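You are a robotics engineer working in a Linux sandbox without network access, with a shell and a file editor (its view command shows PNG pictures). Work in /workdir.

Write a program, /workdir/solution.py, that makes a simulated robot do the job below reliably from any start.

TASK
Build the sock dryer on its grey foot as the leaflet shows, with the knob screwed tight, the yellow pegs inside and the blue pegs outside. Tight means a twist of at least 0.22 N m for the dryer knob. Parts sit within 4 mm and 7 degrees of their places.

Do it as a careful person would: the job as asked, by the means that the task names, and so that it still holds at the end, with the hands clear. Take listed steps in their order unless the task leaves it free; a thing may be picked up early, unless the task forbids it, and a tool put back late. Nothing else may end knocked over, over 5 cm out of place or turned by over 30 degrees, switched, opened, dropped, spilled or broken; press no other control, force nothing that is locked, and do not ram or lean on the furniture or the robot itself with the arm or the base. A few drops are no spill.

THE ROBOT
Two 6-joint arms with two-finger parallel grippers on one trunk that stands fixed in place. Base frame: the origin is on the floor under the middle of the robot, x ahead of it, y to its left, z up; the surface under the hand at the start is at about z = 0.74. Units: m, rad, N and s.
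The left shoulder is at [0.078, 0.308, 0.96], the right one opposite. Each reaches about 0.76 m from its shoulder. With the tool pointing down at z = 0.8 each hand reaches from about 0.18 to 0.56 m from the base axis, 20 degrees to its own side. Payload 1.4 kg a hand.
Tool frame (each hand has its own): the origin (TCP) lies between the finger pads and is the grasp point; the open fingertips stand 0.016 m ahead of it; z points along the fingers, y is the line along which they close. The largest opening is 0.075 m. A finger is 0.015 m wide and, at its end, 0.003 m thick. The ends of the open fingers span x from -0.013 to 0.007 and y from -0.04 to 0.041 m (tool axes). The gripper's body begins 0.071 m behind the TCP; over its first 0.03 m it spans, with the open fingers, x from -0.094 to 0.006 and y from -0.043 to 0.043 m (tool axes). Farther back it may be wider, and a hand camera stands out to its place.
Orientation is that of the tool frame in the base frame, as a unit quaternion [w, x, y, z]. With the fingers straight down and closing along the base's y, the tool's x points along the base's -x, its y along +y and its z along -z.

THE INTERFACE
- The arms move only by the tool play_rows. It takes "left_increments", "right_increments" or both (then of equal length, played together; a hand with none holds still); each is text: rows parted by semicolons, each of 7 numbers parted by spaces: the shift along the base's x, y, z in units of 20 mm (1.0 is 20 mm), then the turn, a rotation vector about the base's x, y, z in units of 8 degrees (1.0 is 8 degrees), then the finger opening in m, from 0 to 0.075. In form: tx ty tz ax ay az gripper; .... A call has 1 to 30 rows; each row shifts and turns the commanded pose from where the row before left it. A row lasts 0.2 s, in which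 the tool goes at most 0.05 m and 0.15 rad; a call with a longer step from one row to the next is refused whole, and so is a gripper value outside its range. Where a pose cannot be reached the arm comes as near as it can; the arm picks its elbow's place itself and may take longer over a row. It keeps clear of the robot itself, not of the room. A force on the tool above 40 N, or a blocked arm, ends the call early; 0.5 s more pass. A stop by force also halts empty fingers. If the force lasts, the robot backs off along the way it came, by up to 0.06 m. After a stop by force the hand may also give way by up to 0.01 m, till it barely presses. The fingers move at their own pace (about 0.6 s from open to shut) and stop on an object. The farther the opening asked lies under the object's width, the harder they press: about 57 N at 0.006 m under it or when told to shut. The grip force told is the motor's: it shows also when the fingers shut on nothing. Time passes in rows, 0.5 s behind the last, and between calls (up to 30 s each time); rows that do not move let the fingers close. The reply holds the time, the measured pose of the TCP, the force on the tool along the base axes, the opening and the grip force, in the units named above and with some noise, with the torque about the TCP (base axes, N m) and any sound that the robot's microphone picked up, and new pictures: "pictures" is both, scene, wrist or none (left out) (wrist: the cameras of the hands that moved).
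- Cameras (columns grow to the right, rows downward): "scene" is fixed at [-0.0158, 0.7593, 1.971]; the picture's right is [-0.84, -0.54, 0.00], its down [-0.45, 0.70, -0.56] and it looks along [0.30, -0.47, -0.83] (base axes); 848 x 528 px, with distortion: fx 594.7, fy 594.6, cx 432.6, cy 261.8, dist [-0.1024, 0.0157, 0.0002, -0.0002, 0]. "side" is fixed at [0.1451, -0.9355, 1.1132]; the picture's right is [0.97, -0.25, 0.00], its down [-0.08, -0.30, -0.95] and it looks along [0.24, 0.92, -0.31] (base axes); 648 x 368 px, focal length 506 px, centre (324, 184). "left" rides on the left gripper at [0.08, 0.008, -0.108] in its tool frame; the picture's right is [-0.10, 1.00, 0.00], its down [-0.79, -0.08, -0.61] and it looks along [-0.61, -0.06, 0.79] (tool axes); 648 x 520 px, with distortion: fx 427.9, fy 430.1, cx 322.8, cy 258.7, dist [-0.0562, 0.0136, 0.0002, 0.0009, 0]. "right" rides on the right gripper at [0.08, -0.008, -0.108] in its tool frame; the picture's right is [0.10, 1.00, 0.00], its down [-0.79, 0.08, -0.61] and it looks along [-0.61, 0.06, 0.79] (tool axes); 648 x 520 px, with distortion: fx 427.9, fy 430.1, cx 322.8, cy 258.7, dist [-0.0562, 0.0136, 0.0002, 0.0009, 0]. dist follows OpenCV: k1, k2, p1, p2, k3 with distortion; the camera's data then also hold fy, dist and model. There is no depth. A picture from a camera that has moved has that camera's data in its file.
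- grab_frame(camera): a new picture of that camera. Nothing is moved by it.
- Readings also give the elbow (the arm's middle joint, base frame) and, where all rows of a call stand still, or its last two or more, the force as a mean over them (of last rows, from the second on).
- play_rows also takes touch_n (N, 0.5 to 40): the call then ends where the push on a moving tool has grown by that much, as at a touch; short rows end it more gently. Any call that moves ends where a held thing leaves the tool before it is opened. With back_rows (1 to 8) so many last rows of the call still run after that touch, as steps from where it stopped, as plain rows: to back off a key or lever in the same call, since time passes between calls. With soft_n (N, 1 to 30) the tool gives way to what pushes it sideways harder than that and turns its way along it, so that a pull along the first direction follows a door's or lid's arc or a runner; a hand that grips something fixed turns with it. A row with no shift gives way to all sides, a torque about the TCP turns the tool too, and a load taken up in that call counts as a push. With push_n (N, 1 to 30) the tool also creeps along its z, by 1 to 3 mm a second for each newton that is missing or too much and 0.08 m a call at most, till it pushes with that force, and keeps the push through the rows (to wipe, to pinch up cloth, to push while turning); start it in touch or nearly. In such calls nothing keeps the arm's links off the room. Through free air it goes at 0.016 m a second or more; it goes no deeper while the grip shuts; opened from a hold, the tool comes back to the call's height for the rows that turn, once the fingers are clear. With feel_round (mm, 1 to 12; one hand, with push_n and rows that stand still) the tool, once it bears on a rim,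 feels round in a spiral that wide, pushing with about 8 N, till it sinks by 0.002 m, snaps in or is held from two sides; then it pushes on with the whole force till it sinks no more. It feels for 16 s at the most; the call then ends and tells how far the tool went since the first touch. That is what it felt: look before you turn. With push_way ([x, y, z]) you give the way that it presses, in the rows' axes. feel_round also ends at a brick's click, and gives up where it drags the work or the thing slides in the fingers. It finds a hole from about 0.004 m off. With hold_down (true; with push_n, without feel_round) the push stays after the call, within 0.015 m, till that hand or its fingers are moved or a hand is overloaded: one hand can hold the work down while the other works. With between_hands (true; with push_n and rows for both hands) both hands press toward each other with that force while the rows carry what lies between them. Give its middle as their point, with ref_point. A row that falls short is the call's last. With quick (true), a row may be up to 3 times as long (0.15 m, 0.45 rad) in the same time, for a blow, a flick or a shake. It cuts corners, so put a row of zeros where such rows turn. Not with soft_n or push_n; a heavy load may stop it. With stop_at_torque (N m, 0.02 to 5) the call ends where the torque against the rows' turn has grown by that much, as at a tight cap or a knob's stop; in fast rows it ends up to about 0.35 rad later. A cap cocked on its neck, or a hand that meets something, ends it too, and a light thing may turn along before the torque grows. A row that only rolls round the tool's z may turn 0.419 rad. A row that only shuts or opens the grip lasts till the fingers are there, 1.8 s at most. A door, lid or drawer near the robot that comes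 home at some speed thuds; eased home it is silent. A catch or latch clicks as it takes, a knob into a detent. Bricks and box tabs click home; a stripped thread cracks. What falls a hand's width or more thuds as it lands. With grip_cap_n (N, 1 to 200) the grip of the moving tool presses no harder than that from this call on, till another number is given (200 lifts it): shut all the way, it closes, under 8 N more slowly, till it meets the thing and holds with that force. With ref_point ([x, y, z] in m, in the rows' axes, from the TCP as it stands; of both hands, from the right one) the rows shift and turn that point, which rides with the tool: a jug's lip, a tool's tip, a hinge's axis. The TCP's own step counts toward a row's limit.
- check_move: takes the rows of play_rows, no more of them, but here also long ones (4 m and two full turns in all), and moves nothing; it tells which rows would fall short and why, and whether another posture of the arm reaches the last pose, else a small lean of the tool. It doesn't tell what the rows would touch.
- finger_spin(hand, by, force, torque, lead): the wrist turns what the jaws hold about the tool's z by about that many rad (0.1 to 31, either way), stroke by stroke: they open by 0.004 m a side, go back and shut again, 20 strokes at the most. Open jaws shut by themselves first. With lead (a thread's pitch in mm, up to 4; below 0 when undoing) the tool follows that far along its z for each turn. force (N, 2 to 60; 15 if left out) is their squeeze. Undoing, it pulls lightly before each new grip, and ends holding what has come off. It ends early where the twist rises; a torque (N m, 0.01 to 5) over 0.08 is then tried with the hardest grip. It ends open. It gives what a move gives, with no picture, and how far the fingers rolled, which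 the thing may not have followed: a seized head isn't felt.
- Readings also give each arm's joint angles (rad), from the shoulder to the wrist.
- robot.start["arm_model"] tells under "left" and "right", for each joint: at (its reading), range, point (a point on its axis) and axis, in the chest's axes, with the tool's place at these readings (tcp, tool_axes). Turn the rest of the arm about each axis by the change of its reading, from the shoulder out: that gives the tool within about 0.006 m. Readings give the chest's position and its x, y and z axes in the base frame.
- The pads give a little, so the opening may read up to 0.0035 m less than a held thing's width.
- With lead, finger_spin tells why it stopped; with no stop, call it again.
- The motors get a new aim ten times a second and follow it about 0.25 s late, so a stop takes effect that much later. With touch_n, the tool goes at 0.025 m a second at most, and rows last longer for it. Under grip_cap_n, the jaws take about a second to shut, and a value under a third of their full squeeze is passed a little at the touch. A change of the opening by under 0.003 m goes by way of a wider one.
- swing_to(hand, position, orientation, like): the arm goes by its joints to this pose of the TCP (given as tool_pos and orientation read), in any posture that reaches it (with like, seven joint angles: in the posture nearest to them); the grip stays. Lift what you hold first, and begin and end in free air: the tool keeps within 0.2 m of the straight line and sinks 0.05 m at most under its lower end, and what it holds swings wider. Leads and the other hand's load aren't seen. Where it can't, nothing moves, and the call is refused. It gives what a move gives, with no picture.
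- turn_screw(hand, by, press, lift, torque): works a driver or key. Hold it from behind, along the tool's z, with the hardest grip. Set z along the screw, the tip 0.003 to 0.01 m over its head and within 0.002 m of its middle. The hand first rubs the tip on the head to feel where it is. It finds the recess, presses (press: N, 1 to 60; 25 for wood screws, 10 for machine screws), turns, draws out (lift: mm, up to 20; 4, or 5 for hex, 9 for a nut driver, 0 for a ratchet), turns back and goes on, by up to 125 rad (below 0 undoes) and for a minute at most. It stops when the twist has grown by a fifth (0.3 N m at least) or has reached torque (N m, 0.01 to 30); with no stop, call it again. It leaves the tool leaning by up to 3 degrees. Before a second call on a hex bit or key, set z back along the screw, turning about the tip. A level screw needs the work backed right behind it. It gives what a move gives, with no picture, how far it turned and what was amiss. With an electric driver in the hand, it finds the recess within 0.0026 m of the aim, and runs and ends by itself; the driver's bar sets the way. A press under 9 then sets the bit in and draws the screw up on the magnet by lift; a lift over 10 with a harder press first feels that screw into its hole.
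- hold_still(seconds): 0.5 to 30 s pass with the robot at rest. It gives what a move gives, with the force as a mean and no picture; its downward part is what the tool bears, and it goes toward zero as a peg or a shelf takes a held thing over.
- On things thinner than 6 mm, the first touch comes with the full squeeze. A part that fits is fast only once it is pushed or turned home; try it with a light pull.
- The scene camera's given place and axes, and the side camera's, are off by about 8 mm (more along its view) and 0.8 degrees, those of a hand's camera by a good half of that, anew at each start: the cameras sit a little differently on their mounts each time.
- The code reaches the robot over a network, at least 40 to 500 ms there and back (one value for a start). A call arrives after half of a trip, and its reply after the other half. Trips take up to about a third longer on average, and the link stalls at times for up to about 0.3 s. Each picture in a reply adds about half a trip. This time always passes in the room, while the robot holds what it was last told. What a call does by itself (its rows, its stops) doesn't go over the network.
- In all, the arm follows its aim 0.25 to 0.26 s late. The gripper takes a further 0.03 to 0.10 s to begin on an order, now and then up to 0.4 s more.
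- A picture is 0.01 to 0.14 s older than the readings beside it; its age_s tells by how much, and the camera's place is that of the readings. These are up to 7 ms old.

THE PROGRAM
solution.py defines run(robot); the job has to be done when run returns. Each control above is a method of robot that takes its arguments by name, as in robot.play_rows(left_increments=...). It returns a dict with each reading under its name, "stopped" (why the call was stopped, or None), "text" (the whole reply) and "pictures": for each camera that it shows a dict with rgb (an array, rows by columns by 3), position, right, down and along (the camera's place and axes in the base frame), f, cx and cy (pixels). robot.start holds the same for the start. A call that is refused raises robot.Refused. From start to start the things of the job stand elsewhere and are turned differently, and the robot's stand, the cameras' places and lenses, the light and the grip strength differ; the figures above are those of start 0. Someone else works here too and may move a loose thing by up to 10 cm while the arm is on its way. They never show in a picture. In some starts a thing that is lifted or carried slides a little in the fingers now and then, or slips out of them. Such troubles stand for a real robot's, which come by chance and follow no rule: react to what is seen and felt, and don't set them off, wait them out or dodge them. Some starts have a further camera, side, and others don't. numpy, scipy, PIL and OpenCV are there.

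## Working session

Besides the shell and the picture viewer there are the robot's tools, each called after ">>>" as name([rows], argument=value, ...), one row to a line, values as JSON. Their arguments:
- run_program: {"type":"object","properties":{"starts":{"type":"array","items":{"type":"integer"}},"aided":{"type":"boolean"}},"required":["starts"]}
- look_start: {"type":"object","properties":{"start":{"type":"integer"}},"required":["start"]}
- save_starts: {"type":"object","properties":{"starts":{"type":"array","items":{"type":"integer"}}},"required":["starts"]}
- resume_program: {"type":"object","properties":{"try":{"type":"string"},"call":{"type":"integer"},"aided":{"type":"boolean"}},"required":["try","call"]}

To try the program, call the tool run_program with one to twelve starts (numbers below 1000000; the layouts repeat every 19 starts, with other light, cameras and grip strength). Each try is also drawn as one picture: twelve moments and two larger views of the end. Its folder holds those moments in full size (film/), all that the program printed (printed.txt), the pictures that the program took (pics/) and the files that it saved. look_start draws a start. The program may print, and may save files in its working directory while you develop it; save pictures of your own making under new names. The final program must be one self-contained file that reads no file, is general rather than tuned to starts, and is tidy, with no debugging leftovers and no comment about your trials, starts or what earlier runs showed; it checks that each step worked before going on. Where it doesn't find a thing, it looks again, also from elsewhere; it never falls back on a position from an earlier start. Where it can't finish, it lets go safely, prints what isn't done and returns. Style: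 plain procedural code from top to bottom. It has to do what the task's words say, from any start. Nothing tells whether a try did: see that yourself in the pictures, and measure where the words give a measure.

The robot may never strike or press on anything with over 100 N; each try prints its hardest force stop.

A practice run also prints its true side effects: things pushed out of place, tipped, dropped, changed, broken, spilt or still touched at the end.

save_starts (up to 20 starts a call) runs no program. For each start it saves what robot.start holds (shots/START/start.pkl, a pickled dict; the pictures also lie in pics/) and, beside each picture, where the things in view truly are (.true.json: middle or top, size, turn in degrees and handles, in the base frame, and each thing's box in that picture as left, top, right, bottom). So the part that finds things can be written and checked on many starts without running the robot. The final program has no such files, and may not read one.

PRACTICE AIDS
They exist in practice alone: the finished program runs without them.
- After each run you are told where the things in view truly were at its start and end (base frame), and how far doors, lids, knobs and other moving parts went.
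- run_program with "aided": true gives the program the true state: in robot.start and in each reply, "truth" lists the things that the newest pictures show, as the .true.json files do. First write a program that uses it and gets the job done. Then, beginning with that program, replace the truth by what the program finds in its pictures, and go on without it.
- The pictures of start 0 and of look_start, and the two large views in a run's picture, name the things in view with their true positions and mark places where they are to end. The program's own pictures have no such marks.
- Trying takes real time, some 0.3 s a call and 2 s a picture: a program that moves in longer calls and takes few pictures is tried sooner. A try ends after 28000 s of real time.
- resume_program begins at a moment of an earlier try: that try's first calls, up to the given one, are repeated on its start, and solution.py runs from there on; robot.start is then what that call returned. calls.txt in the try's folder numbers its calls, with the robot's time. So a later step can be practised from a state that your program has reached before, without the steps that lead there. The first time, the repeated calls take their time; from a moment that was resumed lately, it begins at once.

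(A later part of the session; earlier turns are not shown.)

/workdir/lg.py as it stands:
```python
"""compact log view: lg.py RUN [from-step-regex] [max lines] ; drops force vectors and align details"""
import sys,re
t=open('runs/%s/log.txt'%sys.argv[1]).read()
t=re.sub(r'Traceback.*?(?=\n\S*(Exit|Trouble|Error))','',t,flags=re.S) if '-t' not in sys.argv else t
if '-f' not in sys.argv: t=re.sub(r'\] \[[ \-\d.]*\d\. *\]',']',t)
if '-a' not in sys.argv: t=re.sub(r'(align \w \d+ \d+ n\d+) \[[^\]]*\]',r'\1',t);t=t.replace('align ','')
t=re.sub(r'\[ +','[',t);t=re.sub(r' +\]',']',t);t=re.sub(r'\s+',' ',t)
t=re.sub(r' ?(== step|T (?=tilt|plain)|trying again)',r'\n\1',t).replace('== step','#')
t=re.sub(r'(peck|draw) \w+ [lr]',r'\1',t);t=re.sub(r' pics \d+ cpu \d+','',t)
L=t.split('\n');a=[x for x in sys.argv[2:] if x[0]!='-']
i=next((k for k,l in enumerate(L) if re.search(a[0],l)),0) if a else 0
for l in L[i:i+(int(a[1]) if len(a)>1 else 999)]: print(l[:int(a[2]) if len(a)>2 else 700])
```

View /workdir/v/a.png

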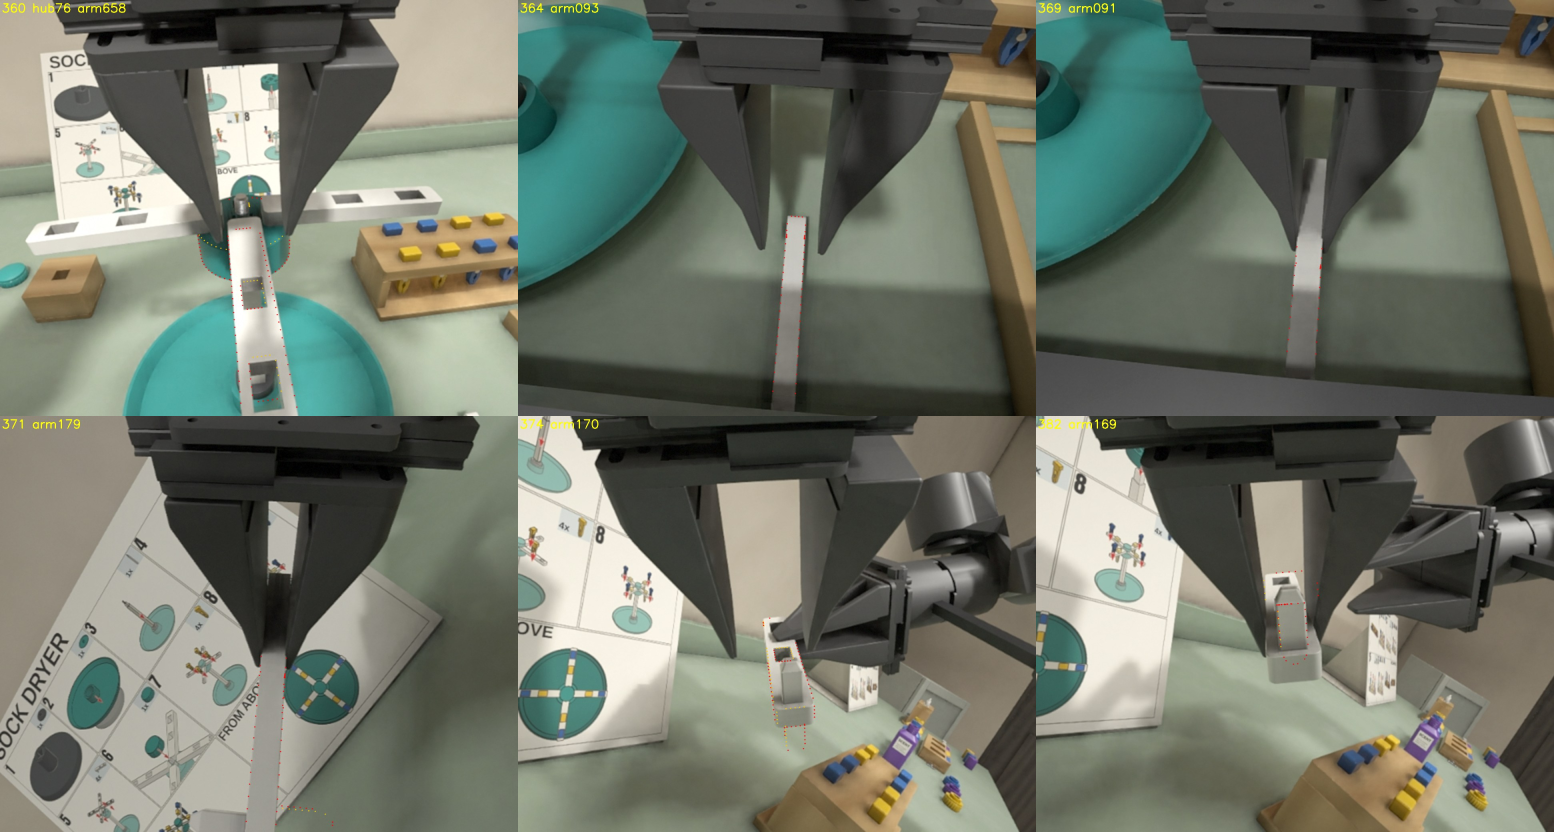

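```bash
cd /workdir && grep -n "other arm" runs/019_start51/log.txt | cut -c1-170 | head -4; python lg.py 019_start51 '.' 40 3000 | grep -v "^#.*[^]]$" | grep "other arm" | sed 's/ row [0-9]* (row [0-9]*: the arm would meet the other arm; short by//g' | cut -c1-1500; python lg.py 019_start57 'knob 1' 4 1500; python lg.py 019_start53 'dish 1' 2 700; for s in 48 49 50 51 52 53 54 55 56 57; do python lg.py 019_start$s 'knob 1' 1 2000 | grep -o "thread \[[^]]*\]" | tr '\n' ' '; echo; done
```

```text
173:  push  [655 row 6 (row 6: the arm would meet the other arm; short by 0.003 m and 0.0 rad)]
175:  sway 3  [656 row 1 (row 1: the arm would meet the other arm; short by 0.03 m and 0.105 rad)]
179:  sway 3  [659 row 1 (row 1: the arm would meet the other arm; short by 0.03 m and 0.087 rad)]
183:  sway 4  [662 row 1 (row 1: the arm would meet the other arm; short by 0.036 m and 0.122 rad)]
# blue 4 call 631 take blue3 right 3.2 SLID blue3 [-3. 4. 5.] 89 r 89 0 n0 l 54 81 n78 r 93 80 n26 peck [-0.5 -0.1 56.5] [1.1 0. 42.] push [655 0.003 m and 0.0 rad)] [2. 0.5 24.7] sway 3 [656 0.03 m and 0.105 rad)] [2.1 0.7 24.6] r 94 85 n46 home [0.5 1.9 24.7] sway 3 [659 0.03 m and 0.087 rad)] [1.7 0.9 24.7] r 94 85 n45 home [0.4 2.2 24.7] sway 4 [662 0.036 m and 0.122 rad)] [1.5 1.2 24.8] r 94 84 n44 home [0.3 2.5 24.6] sway 4 [665 0.038 m and 0.122 rad)] [1.4 1.5 24.7] r 94 86 n45 home [0.2 2.7 24.6] sway 6 [668 0.023 m and 0.087 rad)] [1.3 1.7 24.6] r 94 86 n45 home [0.2 3. 24.5] sway 8 [671 0.027 m and 0.105 rad)] [1.3 1.9 24.6] r 94 87 n46 home [0.1 3.1 24.5] out [674 0.005 m and 0.017 rad)] [0.5 4.2 32.] out [0.7 1.6 52.6] out [0.8 0.9 56.3] r 91 81 n19 peck [1.4 -0.1 57.3] [6.1 -3.2 50.6] draw [-0.4 4.5 51.6] [-0.4 -5.4 50.2] [-0.8 4.1 30.2] push [692 0.005 m and 0.0 rad)] [5.7 0.6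 25.8] sway 3 [693 0.013 m and 0.017 rad)] [6.4 2. 25.8] r 90 83 n59 home [1.8 2. 26.8] sway 3 [696 0.032 m and 0.052 rad)] [3.7 2.7 26.8] r 94 88 n54 home [1. 2.9 27.1] sway 4 [699 0.035 m and 0.07 rad)] [2.7 3. 27.] r 94 88 n54 home [0.7 3.4 27.2] sway 4 [702 0.036 m and 0.07 rad)] [2.1 3. 27.1] r 94 90 n53 home [0.6 3.6 27.2] sway 6 [705 0.046 m and 0.105 rad)] [1.9 3.1 27.1] r 94 89 n54 home [0.6 3.6 27.1] sway 8 [708 0.03 m and 0.07 rad)] [1.8 3. 27.1] r 94 88 n52 home [0.5 3.7 27.1] out [711 0.006 m and 0.035 rad)] [2.6 4.6 27.] out [712 0.003 m and 0.017 rad)] [-1.5 1.5 33.8] out [71
# knob 1 call 366 take knob right 1.1 SLID knob [4. -6. -0.] 65 r 59 45 n13 l 79 64 n26 r 58 60 n18 peck [-0.6 1.2 11.9] [5.1 0.4 6.6] r 71 83 n26 thread [5.2 -4.5 8.1] out [-1.6 -0.1 17.5] r 62 90 n25 peck [-0.3 -0.4 11.7] [3.6 0.9 8.2] r 68 85 n27 thread [4.3 -5.5 8.5] out [-1.6 -0.4 16.5] r 66 93 n27 l 73 95 n27 peck [-0.1 0.4 11.7] [2.9 0.7 7.7] SLID knob [-0. 3. 4.] 67 r 67 81 n25 thread [5.9 -6.2 5.9] out [-1.4 0.6 17.6] SLID knob [2. -6. -4.] 67 r 67 84 n24 peck [-1.3 0.6 11.6] [4.4 0.7 10.5] r 59 77 n25 thread [5.6 -8. 9.8] out [-1.8 0.6 17.7] r 59 69 n23 peck [-0.5 0.5 12.4] [5.1 0.4 10.8] SLID knob [-1. 5. 5.] 64 r 64 60 n19 thread [7.4 -9.9 7.1] out [-1.2 0.7 18.] again hub 57 [1.4 0.8 0. 0. 0. 9.5]
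trying again: the knob does not go in @449 SLID knob [2. -6. -5.] 69 r 69 74 n30 SLID knob [-2. 3. -2.] 68 r 68 99 n27 peck [0.8 -0.1 12.6] [5.1 0.2 9.1] r 62 88 n29 thread [6.3 -5.2 8.1] out [-0.6 0.2 18.4] r 66 91 n27 peck [-0.7 -0.3 12.6] [5.4 1.2 11.1] r 66 90 n29 thread [6.2 -9. 9.1] out [-0.4 -0. 19.9] r 59 87 n29 l 70 93 n25 peck [-0.3 -0.5 11.9] [3.5 0.7 8.4] r 57 68 n22 thread [3.1 -8.1 8.7] out [-1.6 0.5 19.9] r 60 73 n24 peck [0.4 -0.2 11.9] [4. 0. 11.1] SLID knob [-2. 2. -3.] 65 r 65 55 n18 thread [7.6 -10.5 9.2] out [-0.7 0. 19.3] r 58 73 n22 peck [0.1 0.4 12.5] [3.8 1.4 10.5] r 66 51 n15 l 87 77 n22 thread [5.9 0.6 10.7] out [-1.9 -1. 20.9]
trying again: cannot see the hub @516 r 68 60 n18 r 63 68 n18 peck [-0.1 -0.3 12.] [3. -0.2 9.7] r 65 70 n20 thread [4. -4.5 10.6] out [-1.6 -0. 19.4] r 68 65 n19 peck [-0.1 1.1 12.3] [4.4 0.1 10.] r 67 70 n20 thread [6.8 -5.4 9.] out [-0.7 0.3 19.2] r 68 63 n18 l 63 80 n24 peck [-0.4 0.1 11.8] [3.4 0.9 8.4] r 67 56 n17 l 84 62 n23 thread [3.7 -3.2 9.9] out [-0.7 -0.2 20.1] r 61 52 n14 l 69 61 n24 peck [-0.2 0. 11.4] [-0.8 -0.8 7.1] r 60 51 n13 l 93 68 n20 thread [0.5 0.2 7.4] check knob 59 55 [0. -0.2 6.7]
# tightening the knob call 578 stroke 109 0.09 [-0.8 -1.1 1.7] 0.0373 stroke 109 0.07 [0.5 -0. 0.5] 0.0387 stroke 109 0.08 [-0.4 0.4 0.3] 0.037 stroke 109 0.04 [0.9 0.5 0.9] 0.0386 stroke 109 0.07 [1.1 0.7 0.1] 0.0378 stroke 109 0.06 [0.5 -0.1 0.8] 0.0379 stroke 109 0.08 [1.4 0.6 0.5] 0.0387 stroke 109 0.07 [0.2 -0. 0.8] 0.037 stroke 109 0.08 [0.5 -0.1 0.6] 0.0389 stroke 109 0.12 [1.2 -0.1 -0.1] 0.037 stroke 109 0.10 [0.9 -0.6 0.4] 0.0383 stroke 109 0.07 [0.3 -0.3 0.7] 0.0379 stroke 109 0.09 [0. 0.2 0.7] 0.0377 stroke 109 0.08 [0.7 -0.7 0.1] 0.0387 stroke 109 0.10 [-0. -0.3 1.] 0.0367 stroke 108 0.22 [1.1 0.1 -0.] 0.0385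 [665 stopped: stopped in row 3 (left hand): the torque grew by the amount asked; the commanded pose is now the measured one] lead 0.06 8.0 0.24 [0.2, 0.05, 0.24] [0.1, -0.7, 3.0] lead 0.07 10.2 0.33 [0.19, -0.01, 0.31] [-1.0, -2.4, 4.3] lead 0.09 12.8 0.39 [0.16, 0.05, 0.38] [-1.4, -1.7, 5.0] lead 0.10 15.7 0.38 [0.1, -0.08, 0.37] [0.2, -2.1, 3.2] lead 0.12 19.3 0.45 [0.13, -0.05, 0.43] [-0.2, -2.6, 3.6] lead 0.14 23.7 0.51 [0.14, -0.1, 0.49] [-1.5, -2.3, 5.7] stroke 28 0.51 [0.3 -1.1 1.6] 0.0374 check knob 63 74 [0. 0.2 1.2] again hub 83 [-0.6 0.1 0. 0. 0. 18.1]
# dish 1 call 94 take dish left 0.3 [104 stopped: stopped in row 8 (left hand): the held thing left the tool; the commanded pose is now the measured one]
trying again: the dish slipped out of the left hand @104 take dish left 0.3 peck [0.4 -0.4 36.4] [-0.4 -0. 25.] push [-0.6 0.3 0.3] l 93 98 n47 home [-0. 0.9 0.1] check dish 89 96 [-0.1 0.6 -0.2]


thread [-0. -0.4 6.4] 
thread [0.2 0.1 7.2] 
thread [0.7 -2.4 5.1] thread [0.5 -2.6 4.7] thread [1.1 -1.2 5.7] 
thread [-0.4 0.3 7.1] 
thread [-0.6 -0.4 7.1] 

thread [0.3 -0. 7.2] 
thread [5.2 -4.5 8.1] thread [4.3 -5.5 8.5] thread [5.9 -6.2 5.9] thread [5.6 -8. 9.8] thread [7.4 -9.9 7.1] 
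```

```bash
cd /workdir && ls && wc -l src/*.py x_dev.py && cat src/10_geom.py src/15_models.py
```

```text
__pycache__
build.py
cal1.pkl
cal1.py
cal1.txt
cal2.py
cal3.pkl
cal3.py
cal4.pkl
cal4.py
col1.py
core.py
cover.py
d1.txt
d2.txt
dev.py
dry.py
dry.txt
du.py
e1.py
e2.py
e3.py
e4.py
e5.py
ed.py
eng.py
fr1.py
fr2.py
geo.py
kin.py
lg.py
log.txt
models.py
ov.py
p.prof
pics
runs
sheet.py
shots
solution.py
src
src_018
src_019
start0
t1.pkl
t1.py
t10.py
t11.py
t12.py
t13.py
t14.pkl
t14.py
t15.py
t16.py
t17.py
t18.py
t19.py
t2.py
t20.py
t21.py
t22.py
t23.py
t24.py
t3.py
t30.py
t31.py
t32.py
t33.py
t34.py
t35.py
t36.py
t37.py
t38.py
t39.py
t4.py
t40.py
t41.py
t42.py
t43.py
t44.py
t45.py
t46.py
t5.py
t6.py
t7.py
t8.pkl
t8.py
t9.py
texts.txt
tools_list.py
util.py
v
x_chk.py
x_dev.py
x_lab.py
x_play.py
x_survey.py
   156 src/10_geom.py
   209 src/15_models.py
   204 src/20_move.py
   238 src/30_vision.py
    86 src/35_calibrate.py
   195 src/40_room.py
   362 src/50_find.py
   225 src/60_plan.py
   595 src/70_handle.py
   348 src/80_job.py
    64 x_dev.py
  2682 total
"""Builds the sock dryer: dish, post, hub, arms, knob, yellow pegs, blue pegs.

Parts are found with the hand cameras by fitting edge models to the pictures.
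Poses are 4x4 matrices in the base frame, in metres; the part drawings are in millimetres.
"""
import itertools

import cv2
import numpy as np
from scipy.spatial import ConvexHull

cv2.setNumThreads(1)

TABLE = 0.74
MM = 0.001
DEG = np.pi / 180
UP = np.array([0, 0, 1.0])
NONE = np.zeros(3)
EYE = np.eye(4)


class Trouble(Exception):
    """A step did not work out; the caller may try it another way."""


# ---------------------------------------------------------------- poses

def norm(v):
    return np.linalg.norm(v, axis=-1)


def unit(v):
    v = np.asarray(v, float)
    return v / np.maximum(norm(v), 1e-12)[..., None]


def shift(x, y=None, z=None):
    p = np.asarray(x, float) if y is None else np.stack(np.broadcast_arrays(x, y, z), -1)
    T = np.zeros(p.shape[:-1] + (4, 4)) + EYE
    T[..., :3, 3] = p
    return T


def turn(axis, angle):
    T = np.zeros(np.shape(angle) + (4, 4)) + EYE
    i, j = (axis + 1) % 3, (axis + 2) % 3
    T[..., i, i] = T[..., j, j] = np.cos(angle)
    T[..., j, i] = np.sin(angle)
    T[..., i, j] = -np.sin(angle)
    return T


def frame(x_axis, y_axis, z_axis, origin):
    T = np.eye(4)
    T[:3] = np.array([x_axis, y_axis, z_axis, origin]).T
    return T


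def inv(T):
    out = np.zeros(T.shape) + EYE
    out[..., :3, :3] = np.swapaxes(T[..., :3, :3], -1, -2)
    out[..., :3, 3:] = -out[..., :3, :3] @ T[..., :3, 3:]
    return out


def carry(T, points):
    """Points given in the frame T, in T's parent frame."""
    points = np.asarray(points, float)
    origin = T[..., None, :3, 3] if points.ndim > 1 else T[..., :3, 3]
    return points @ np.swapaxes(T[..., :3, :3], -1, -2) + origin


def delta(x):
    """The pose with the shift x[:3] and the rotation vector x[3:]."""
    T = np.eye(4)
    T[:3, :3] = cv2.Rodrigues(np.array(x[3:6], float))[0]
    T[:3, 3] = x[:3]
    return T


def twist(T):
    """The reverse of delta."""
    R = T[:3, :3]
    v = 0.5 * np.array([R[2, 1] - R[1, 2], R[0, 2] - R[2, 0], R[1, 0] - R[0, 1]])
    sine, cosine = norm(v), 0.5 * (np.trace(R) - 1)
    if cosine < -0.9:
        return np.r_[T[:3, 3], cv2.Rodrigues(np.ascontiguousarray(R))[0].ravel()]
    return np.r_[T[:3, 3], v * (np.arctan2(sine, cosine) / sine if sine > 1e-9 else 1)]


def blend(A, B, share):
    """The pose that lies this share of the way from A to B."""
    return A @ delta(share * twist(inv(A) @ B))


def heading(T):
    return np.arctan2(T[1, 0], T[0, 0])


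def wrap(angle, period=2 * np.pi):
    return (angle + period / 2) % period - period / 2


def pointing(position, yaw, lean):
    """A tool pose with the fingers down, leaning toward the direction yaw."""
    return shift(position) @ turn(2, yaw) @ turn(1, np.pi - np.asarray(lean))


# ---------------------------------------------------------------- the robot's arms

SIDE = {'left': 1, 'right': -1}
OTHER = {'left': 'right', 'right': 'left'}
LOWEST = np.array([-2.583, -1.536, 0.035, -1.536, 0.035, -2.059])
HIGHEST = np.array([3.019, 2.059, 3.054, 1.536, 3.107, 2.059])
WRIST_TO_TCP = shift(0.0444, 0, 0.1661)


def shoulder(hand):
    return np.array([0.06, 0.3 * SIDE[hand], 0.96])


def links(hand, q):
    """Frames of the upper arm, forearm, wrist link and tool at the joint angles q."""
    s = SIDE[hand]
    upper = shift(shoulder(hand)) @ turn(2, -s * q[..., 0]) @ shift([0.02, 0, 0]) @ turn(1, q[..., 1])
    fore = upper @ shift([0, 0, 0.264]) @ turn(1, q[..., 2])
    wrist = fore @ shift([-0.06, 0, 0.245]) @ turn(1, q[..., 3])
    tool = wrist @ shift([0, 0, 0.0741]) @ turn(0, -s * (q[..., 4] - np.pi / 2)) @ turn(2, -s * q[..., 5])
    return upper, fore, wrist, tool @ WRIST_TO_TCP


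def joints(hand, T):
    """Joint angles for the tool poses T; NaN where the arm is too short."""
    s = SIDE[hand]
    w = carry(T, -WRIST_TO_TCP[:3, 3]) - shoulder(hand)
    swing = np.arctan2(w[..., 1], w[..., 0])
    L = turn(2, -swing) @ T
    pitch = np.arctan2(L[..., 0, 2], L[..., 2, 2]) % (2 * np.pi)
    tilt = -np.arcsin(np.clip(L[..., 1, 2], -1, 1))
    M = turn(0, -tilt) @ turn(1, -pitch) @ L
    u = np.hypot(w[..., 0], w[..., 1]) - 0.02 - 0.0741 * np.sin(pitch)
    v = w[..., 2] - 0.0741 * np.cos(pitch)
    a, b = 0.264, np.hypot(0.245, 0.06)
    cosine = (u * u + v * v - a * a - b * b) / (2 * a * b)
    bend = np.arccos(np.where(np.abs(cosine) < 1, cosine, np.nan))
    q2 = np.arctan2(u, v) - np.arctan2(b * np.sin(bend), a + b * cosine)
    q3 = bend + np.arctan2(0.06, 0.245)
    roll = np.arctan2(M[..., 1, 0], M[..., 0, 0])
    return np.stack([-s * swing, q2, q3, pitch - q2 - q3, np.pi / 2 - s * tilt, -s * roll], -1)


def slack(q):
    """How far the joints are from their limits and from a stretched or folded arm, in rad."""
    room = np.minimum(q - LOWEST, HIGHEST - q).min(-1)
    room = np.minimum(room, np.minimum(0.5 * (q[..., 2] - 0.55), 1.3 - np.abs(q[..., 4] - np.pi / 2)))
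    return np.nan_to_num(room, nan=-9)


# ---------------------------------------------------------------- drawings of the parts (mm)
# An edge row holds: point, direction, the normals of its two faces, rounding radius, type, colour.

CONVEX, ROUND, CONCAVE = 0, 1, 2
TEAL, PLAIN, YELLOW, BLUE, WOOD = range(5)
CORNERS = np.array([[1, 1], [-1, 1], [-1, -1], [1, -1.0]])
FACES = np.array([[0, 1, 0], [-1, 0, 0], [0, -1, 0], [1, 0, 0.0]])


def line(a, b, face_a, face_b, count, radius=0, kind=CONVEX):
    a, b = np.array(a, float), np.array(b, float)
    margin = min(1 / norm(b - a), 0.2)
    s = margin + (1 - 2 * margin) * (np.arange(count) + 0.5) / count
    return np.c_[a + s[:, None] * (b - a), np.tile([*unit(b - a), *unit(face_a), *unit(face_b), radius, kind], (count, 1))]


def circle(r, z, face_a, face_b, count, radius=0, kind=CONVEX):
    """The faces are given as (outward, upward)."""
    angle = (np.arange(count) + 0.5) * 2 * np.pi / count
    out = np.c_[np.cos(angle), np.sin(angle), 0 * angle]
    return np.c_[out * r + UP * z, np.cross(UP, out), unit(out * face_a[0] + UP * face_a[1]),
                 unit(out * face_b[0] + UP * face_b[1]), np.tile([radius, kind], (count, 1))]


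def flanks(r, z0, z1, count):
    return np.vstack([line(UP * z0, UP * z1, [s, 0, 0], [s, 0, 0], count, r, ROUND) for s in (1, -1)])


def rectangle(middle, hx, hy, z):
    return np.c_[CORNERS * [hx, hy] + middle, [z] * 4]


def hole(middle, hx, hy, z, up=1, count=5):
    c = rectangle(middle, hx, hy, z)
    return np.vstack([line(c[i], c[(i + 1) % 4], UP * up, -FACES[i], count) for i in range(4)])


def column(levels, counts, bottom=0, top=0, radius=0):
    """Rectangular sections (hx, hy, z) from the bottom up; bottom and top give the points on each end edge."""
    rings = [rectangle((0, 0), hx - radius, hy - radius, z) for hx, hy, z in levels]
    rings[0][:, 2] += radius
    rings[-1][:, 2] -= radius
    faces = [[np.cross(a[(i + 1) % 4] - a[i], b[i] - a[i]) for i in range(4)] for a, b in zip(rings, rings[1:])]
    rows = []
    for i in range(4):
        rows += [line(a[i], b[i], f[i], f[i - 1], n, radius) for a, b, f, n in zip(rings, rings[1:], faces, counts)]
        rows += [line(rings[k][i], rings[k][(i + 1) % 4], faces[k][i], UP * up, n, radius)
                 for k, up, n in ((0, -1, bottom), (-1, 1, top)) if n]
    return np.vstack(rows)


def hull(points):
    """The bounding planes of a convex solid, in metres."""
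    return np.unique(ConvexHull(np.array(points, float)).equations.round(6), axis=0) * [1, 1, 1, MM]


def box(x, y, hx, hy, z0, z1, count):
    edges = column([(hx, hy, z0), (hx, hy, z1)], (3,), count, count)
    edges[:, :2] += x, y
    return edges


def block_corners(block):
    x, y, hx, hy, *levels = block
    angle = np.arange(16) * np.pi / 8
    outline = CORNERS * [hx, hy] + (x, y) if hy > 0 else np.c_[x + hx * np.cos(angle), y + hx * np.sin(angle)]
    return np.array([(*p, z) for p in outline for z in levels])


def make_model(colour, edges, blocks):
    """A block (x, y, hx, hy, z0, z1) is a box; with hy = 0 a drum of radius hx; with hy < 0 a ring with the bore -hy."""
    rows = np.vstack(edges)
    rows[:, [0, 1, 2, 12]] *= MM
    points = np.vstack([block_corners(b) * MM for b in blocks] or [rows[:, :3]])
    middle = (points.min(0) + points.max(0)) / 2
    return dict(edges=np.c_[rows, np.full(len(rows), colour)], solids=[hull(block_corners(b)) for b in blocks if b[3] >= 0],
                blocks=np.array(blocks, float) * MM, colour=colour, middle=middle, size=norm(points - middle).max())


def joined(model, others):
    """One model made of a model and others, given as (model, pose in the first one's frame)."""
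    edges, solids = [model['edges']], list(model['solids'])
    for other, T in others:
        E = other['edges'].copy()
        E[:, :3], E[:, 3:6] = carry(T, E[:, :3]), E[:, 3:6] @ T[:3, :3].T
        flat = E[:, 13] != ROUND
        E[flat, 6:12] = np.c_[E[flat, 6:9] @ T[:3, :3].T, E[flat, 9:12] @ T[:3, :3].T]
        edges.append(E)
        solids += [planes @ inv(T) for planes in other['solids']]
    return dict(model, edges=np.vstack(edges), solids=solids)


def draw_foot():
    return make_model(PLAIN, [circle(66.5, 15, (1, 0), (0, 1), 80, 3.5), circle(17, 52, (1, 0), (0, 1), 36),
                              flanks(17, 18.5, 52, 10), circle(17, 18.5, (1, 0), (0, 1), 24, kind=CONCAVE),
                              circle(70, 0, (1, 0), (0, -1), 50), hole((0, 0), 8.3, 8.3, 52, count=7)],
                      [(0, 0, 68, 0, 0, 18), (0, 0, 17, 0, 18, 52)])


def ring_solids(bore, r, z0, z1, count):
    piece = [(bore, 0), (bore, 1), (r, 0), (r, 1 / 3), (r, 2 / 3), (r, 1)]
    return [hull([turn(2, (k + s) * 2 * np.pi / count)[:3, 0] * out + UP * z for out, s in piece for z in (z0, z1)])
            for k in range(count)]


def draw_dish():
    model = make_model(TEAL, [circle(118.5, 14, (1, -0.6), (0, 1), 130), circle(106.5, 3.2, (-1, 0.6), (0, 1), 50, kind=CONCAVE),
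                              circle(23.15, 26, (1, 0), (0, 1), 50), circle(17.8, 26, (-1, 0), (0, 1), 40),
                              circle(23.15, 3.2, (1, 0), (0, 1), 30, kind=CONCAVE), flanks(23.15, 3.2, 26, 6)],
                       [(0, 0, 23.1, 0, 3, 26), (0, 0, 118, 0, 0, 3), (0, 0, 118.5, -108, 0, 14)])
    return dict(model, solids=ring_solids(18.7, 23.1, 0, 26, 10) + ring_solids(23, 118, 0, 3, 6))


def draw_post():
    return make_model(PLAIN, [column([(6, 6, 0), (8, 8, 2), (8, 8, 177)], (1, 45), 3, 5),
                              column([(6, 6, 177), (6, 6, 194), (4.7, 4.7, 196)], (6, 1), top=3), flanks(3.5, 196, 216, 5)],
                      [(0, 0, 8, 8, 2, 177), (0, 0, 6, 6, 177, 195), (0, 0, 3.5, 0, 195, 218)])


def draw_hub():
    pockets = [hole((s * 18.1, 0), 3.9, 4.9, 22, count=4) for s in (1, -1)]
    pockets += [hole((0, s * 18.1), 4.9, 3.9, 22, count=4) for s in (1, -1)]
    return make_model(TEAL, [circle(28, 22, (1, 0), (0, 1), 56), circle(28, 0, (1, 0), (0, -1), 56), flanks(28, 0, 22, 7),
                             hole((0, 0), 6.25, 6.25, 22), hole((0, 0), 6.25, 6.25, 0, -1), *pockets], [(0, 0, 28, 0, 0, 22)])


def draw_arm():
    """The origin is where the tenon leaves the bar; x runs outward along the bar."""
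    edges = [column([(1.7, 2.4, -20), (3.6, 4.45, -15.7), (3.6, 4.45, 0)], (2, 6), bottom=2)]
    for z, up in ((0, -1), (10, 1)):
        edges += [line([-4, s * 9, z], [99, s * 9, z], UP * up, [0, s, 0], 26) for s in (1, -1)]
        edges += [line([x, -6, z], [x, 6, z], UP * up, [s, 0, 0], 5) for x, s in ((-7, -1), (102, 1))]
        edges += [hole((x * 1000, 0), 8.37, 4.91, z, up) for x in SLOTS]
    edges += [line([x, k * 6, 0], [x, k * 6, 10], [s, 0, 0], [0, k, 0], 4, 3) for x, s in ((-4, -1), (99, 1)) for k in (1, -1)]
    return make_model(PLAIN, edges, [(47.5, 0, 53.7, 9, 0, 10), (0, 0, 3.6, 4.45, -19, 0)])


def draw_knob():
    return make_model(TEAL, [circle(20, 0, (1, 0), (0, -1), 44), flanks(20, 0, 10.2, 6), circle(18.7, 13.2, (1, 0), (0.3, 1), 44),
                             circle(18.7, 10.2, (1, 0), (1, 0.5), 30, kind=CONCAVE)],
                      [(0, 0, 19.5, 0, 0, 10), (0, 0, 18.2, 0, 10, 13), (0, 0, 7, 0, 13, 17)])


def draw_peg_head(colour):
    return make_model(colour, [column([(11.25, 6.9, 0), (11.25, 6.9, 12)], (4,), 6, 6, 2.5)], [(0, 0, 10.4, 6.1, 0.8, 11.2)])


def draw_peg(colour):
    """The origin is in the middle of the head's underside; x runs along the head."""
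    edges = [draw_peg_head(colour)['edges'][:, :14] / [MM, MM, MM, *[1] * 9, MM, 1],
             column([(2.9, 3.95, -52), (5.6, 3.95, -43.5), (7.7, 4, -11)], (5, 14), bottom=6),
             column([(7.7, 4.25, -11), (7.7, 4.25, 0)], (4,))]
    edges += [line([-4.8, s * 4.25, -11], [4.8, s * 4.25, -11], [0, s, 0], -UP, 6) for s in (1, -1)]
    return make_model(colour, edges, [(0, 0, 10.4, 6.1, 0.8, 11.2), (0, 0, 7.5, 3.9, -14, 1), (0, 0, 5.5, 3.9, -43, -14),
                                      (0, 0, 2.8, 3.9, -52, -43)])


def draw_stand():
    return make_model(WOOD, [box(0, 0, 105, 42, 54.5, 68, 14), box(0, 0, 105, 53, 0, 7.7, 10)],
                      [(0, 0, 105, 42, 0, 68), (0, 0, 105, 53, 0, 7.7)])


def draw_rack():
    rails = [(0, s * 30, 90, 5, 0, 23.5) for s in (1, -1)]
    bars = [(s * 83, 0, 5, 25, 0, 8) for s in (1, -1)]
    return make_model(WOOD, [box(*rail, 14) for rail in rails], rails + bars)


def draw_block():
    return make_model(WOOD, [box(0, 0, 35, 35, 0, 45, 10)], [(0, 0, 35, 35, 0, 45)])


def draw_leaflet():
    """The origin is in the middle of its lower edge; it leans back along x."""
    edges = [line([0, -213, 2], [0, 213, 2], [-1, 0, 0.55], -UP, 60)]
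    edges += [line([0, s * 213, 2], [82, s * 213, 150], [-1, 0, 0.55], [0, s, 0], 25) for s in (1, -1)]
    steps = ((-3, 0, 40), (18, 40, 90), (45, 90, 160), (83, 160, 280))
    return make_model(PLAIN, edges, [((x + 175) / 2, 0, (175 - x) / 2, 216, z0, z1) for x, z0, z1 in steps])


def draw_fingers(width):
    """The outline of the fingers as their own camera sees it."""
    outline = [(6.16, 24.68, -53.31), (5.94, 7.43, -11.63), (5.73, 2.6, 16.13), (5.21, 0, 15.59),
               (-5.13, 0, 15.62), (-17.66, 0, 1.51), (-45.11, 1.85, -29)]
    edges = []
    for s in (1, -1):
        points = [(x, s * (width / MM / 2 + t), z) for x, t, z in outline]
        edges += [line(a, b, [1, 0, 0], [1, 0, 0], n) for a, b, n in zip(points, points[1:], (20, 14, 3, 5, 10, 10))]
    return make_model(PLAIN, edges, [])


def gripper_solids(width):
    return [s - np.c_[np.zeros((len(s), 3)), s[:, 1] * side * width / 2] for s, side in zip(GRIPPER, (1, -1, 0))]


FINGER = [(5.7, 0, 16), (5.7, 2.6, 16), (-5.1, 0, 16), (-5.1, 2.6, 16), (6.2, 0, -56), (6.2, 26, -56), (-68, 0, -56), (-68, 26, -56)]
GRIPPER = [hull(np.array(FINGER) * [1, s, 1]) for s in (1, -1)] + [hull(list(itertools.product((-94, 10), (-68, 68), (-55, -90))))]
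PLATE = (-30, 0, 192, 437, 796, 862)   # the robot's own
PLATE_SOLIDS = [hull(block_corners(PLATE))]
SLOTS = (0.0441, 0.0841)
STAND_PLACES = [shift([x, y, 0.068]) for y in (-0.024, 0.024) for x in (-0.069, -0.023, 0.023, 0.069)]
STAND_PEGS = ['yellow', 'yellow', 'blue', 'blue', 'blue', 'blue', 'yellow', 'yellow']
POST_IN_BLOCK = shift(UP * 0.006)
MODELS = dict(foot=draw_foot(), dish=draw_dish(), post=draw_post(), hub=draw_hub(), arm=draw_arm(), knob=draw_knob(),
              yellow=draw_peg(YELLOW), blue=draw_peg(BLUE), stand=draw_stand(), rack=draw_rack(), block=draw_block(),
              leaflet=draw_leaflet())
HEADS = dict(yellow=draw_peg_head(YELLOW), blue=draw_peg_head(BLUE))
```

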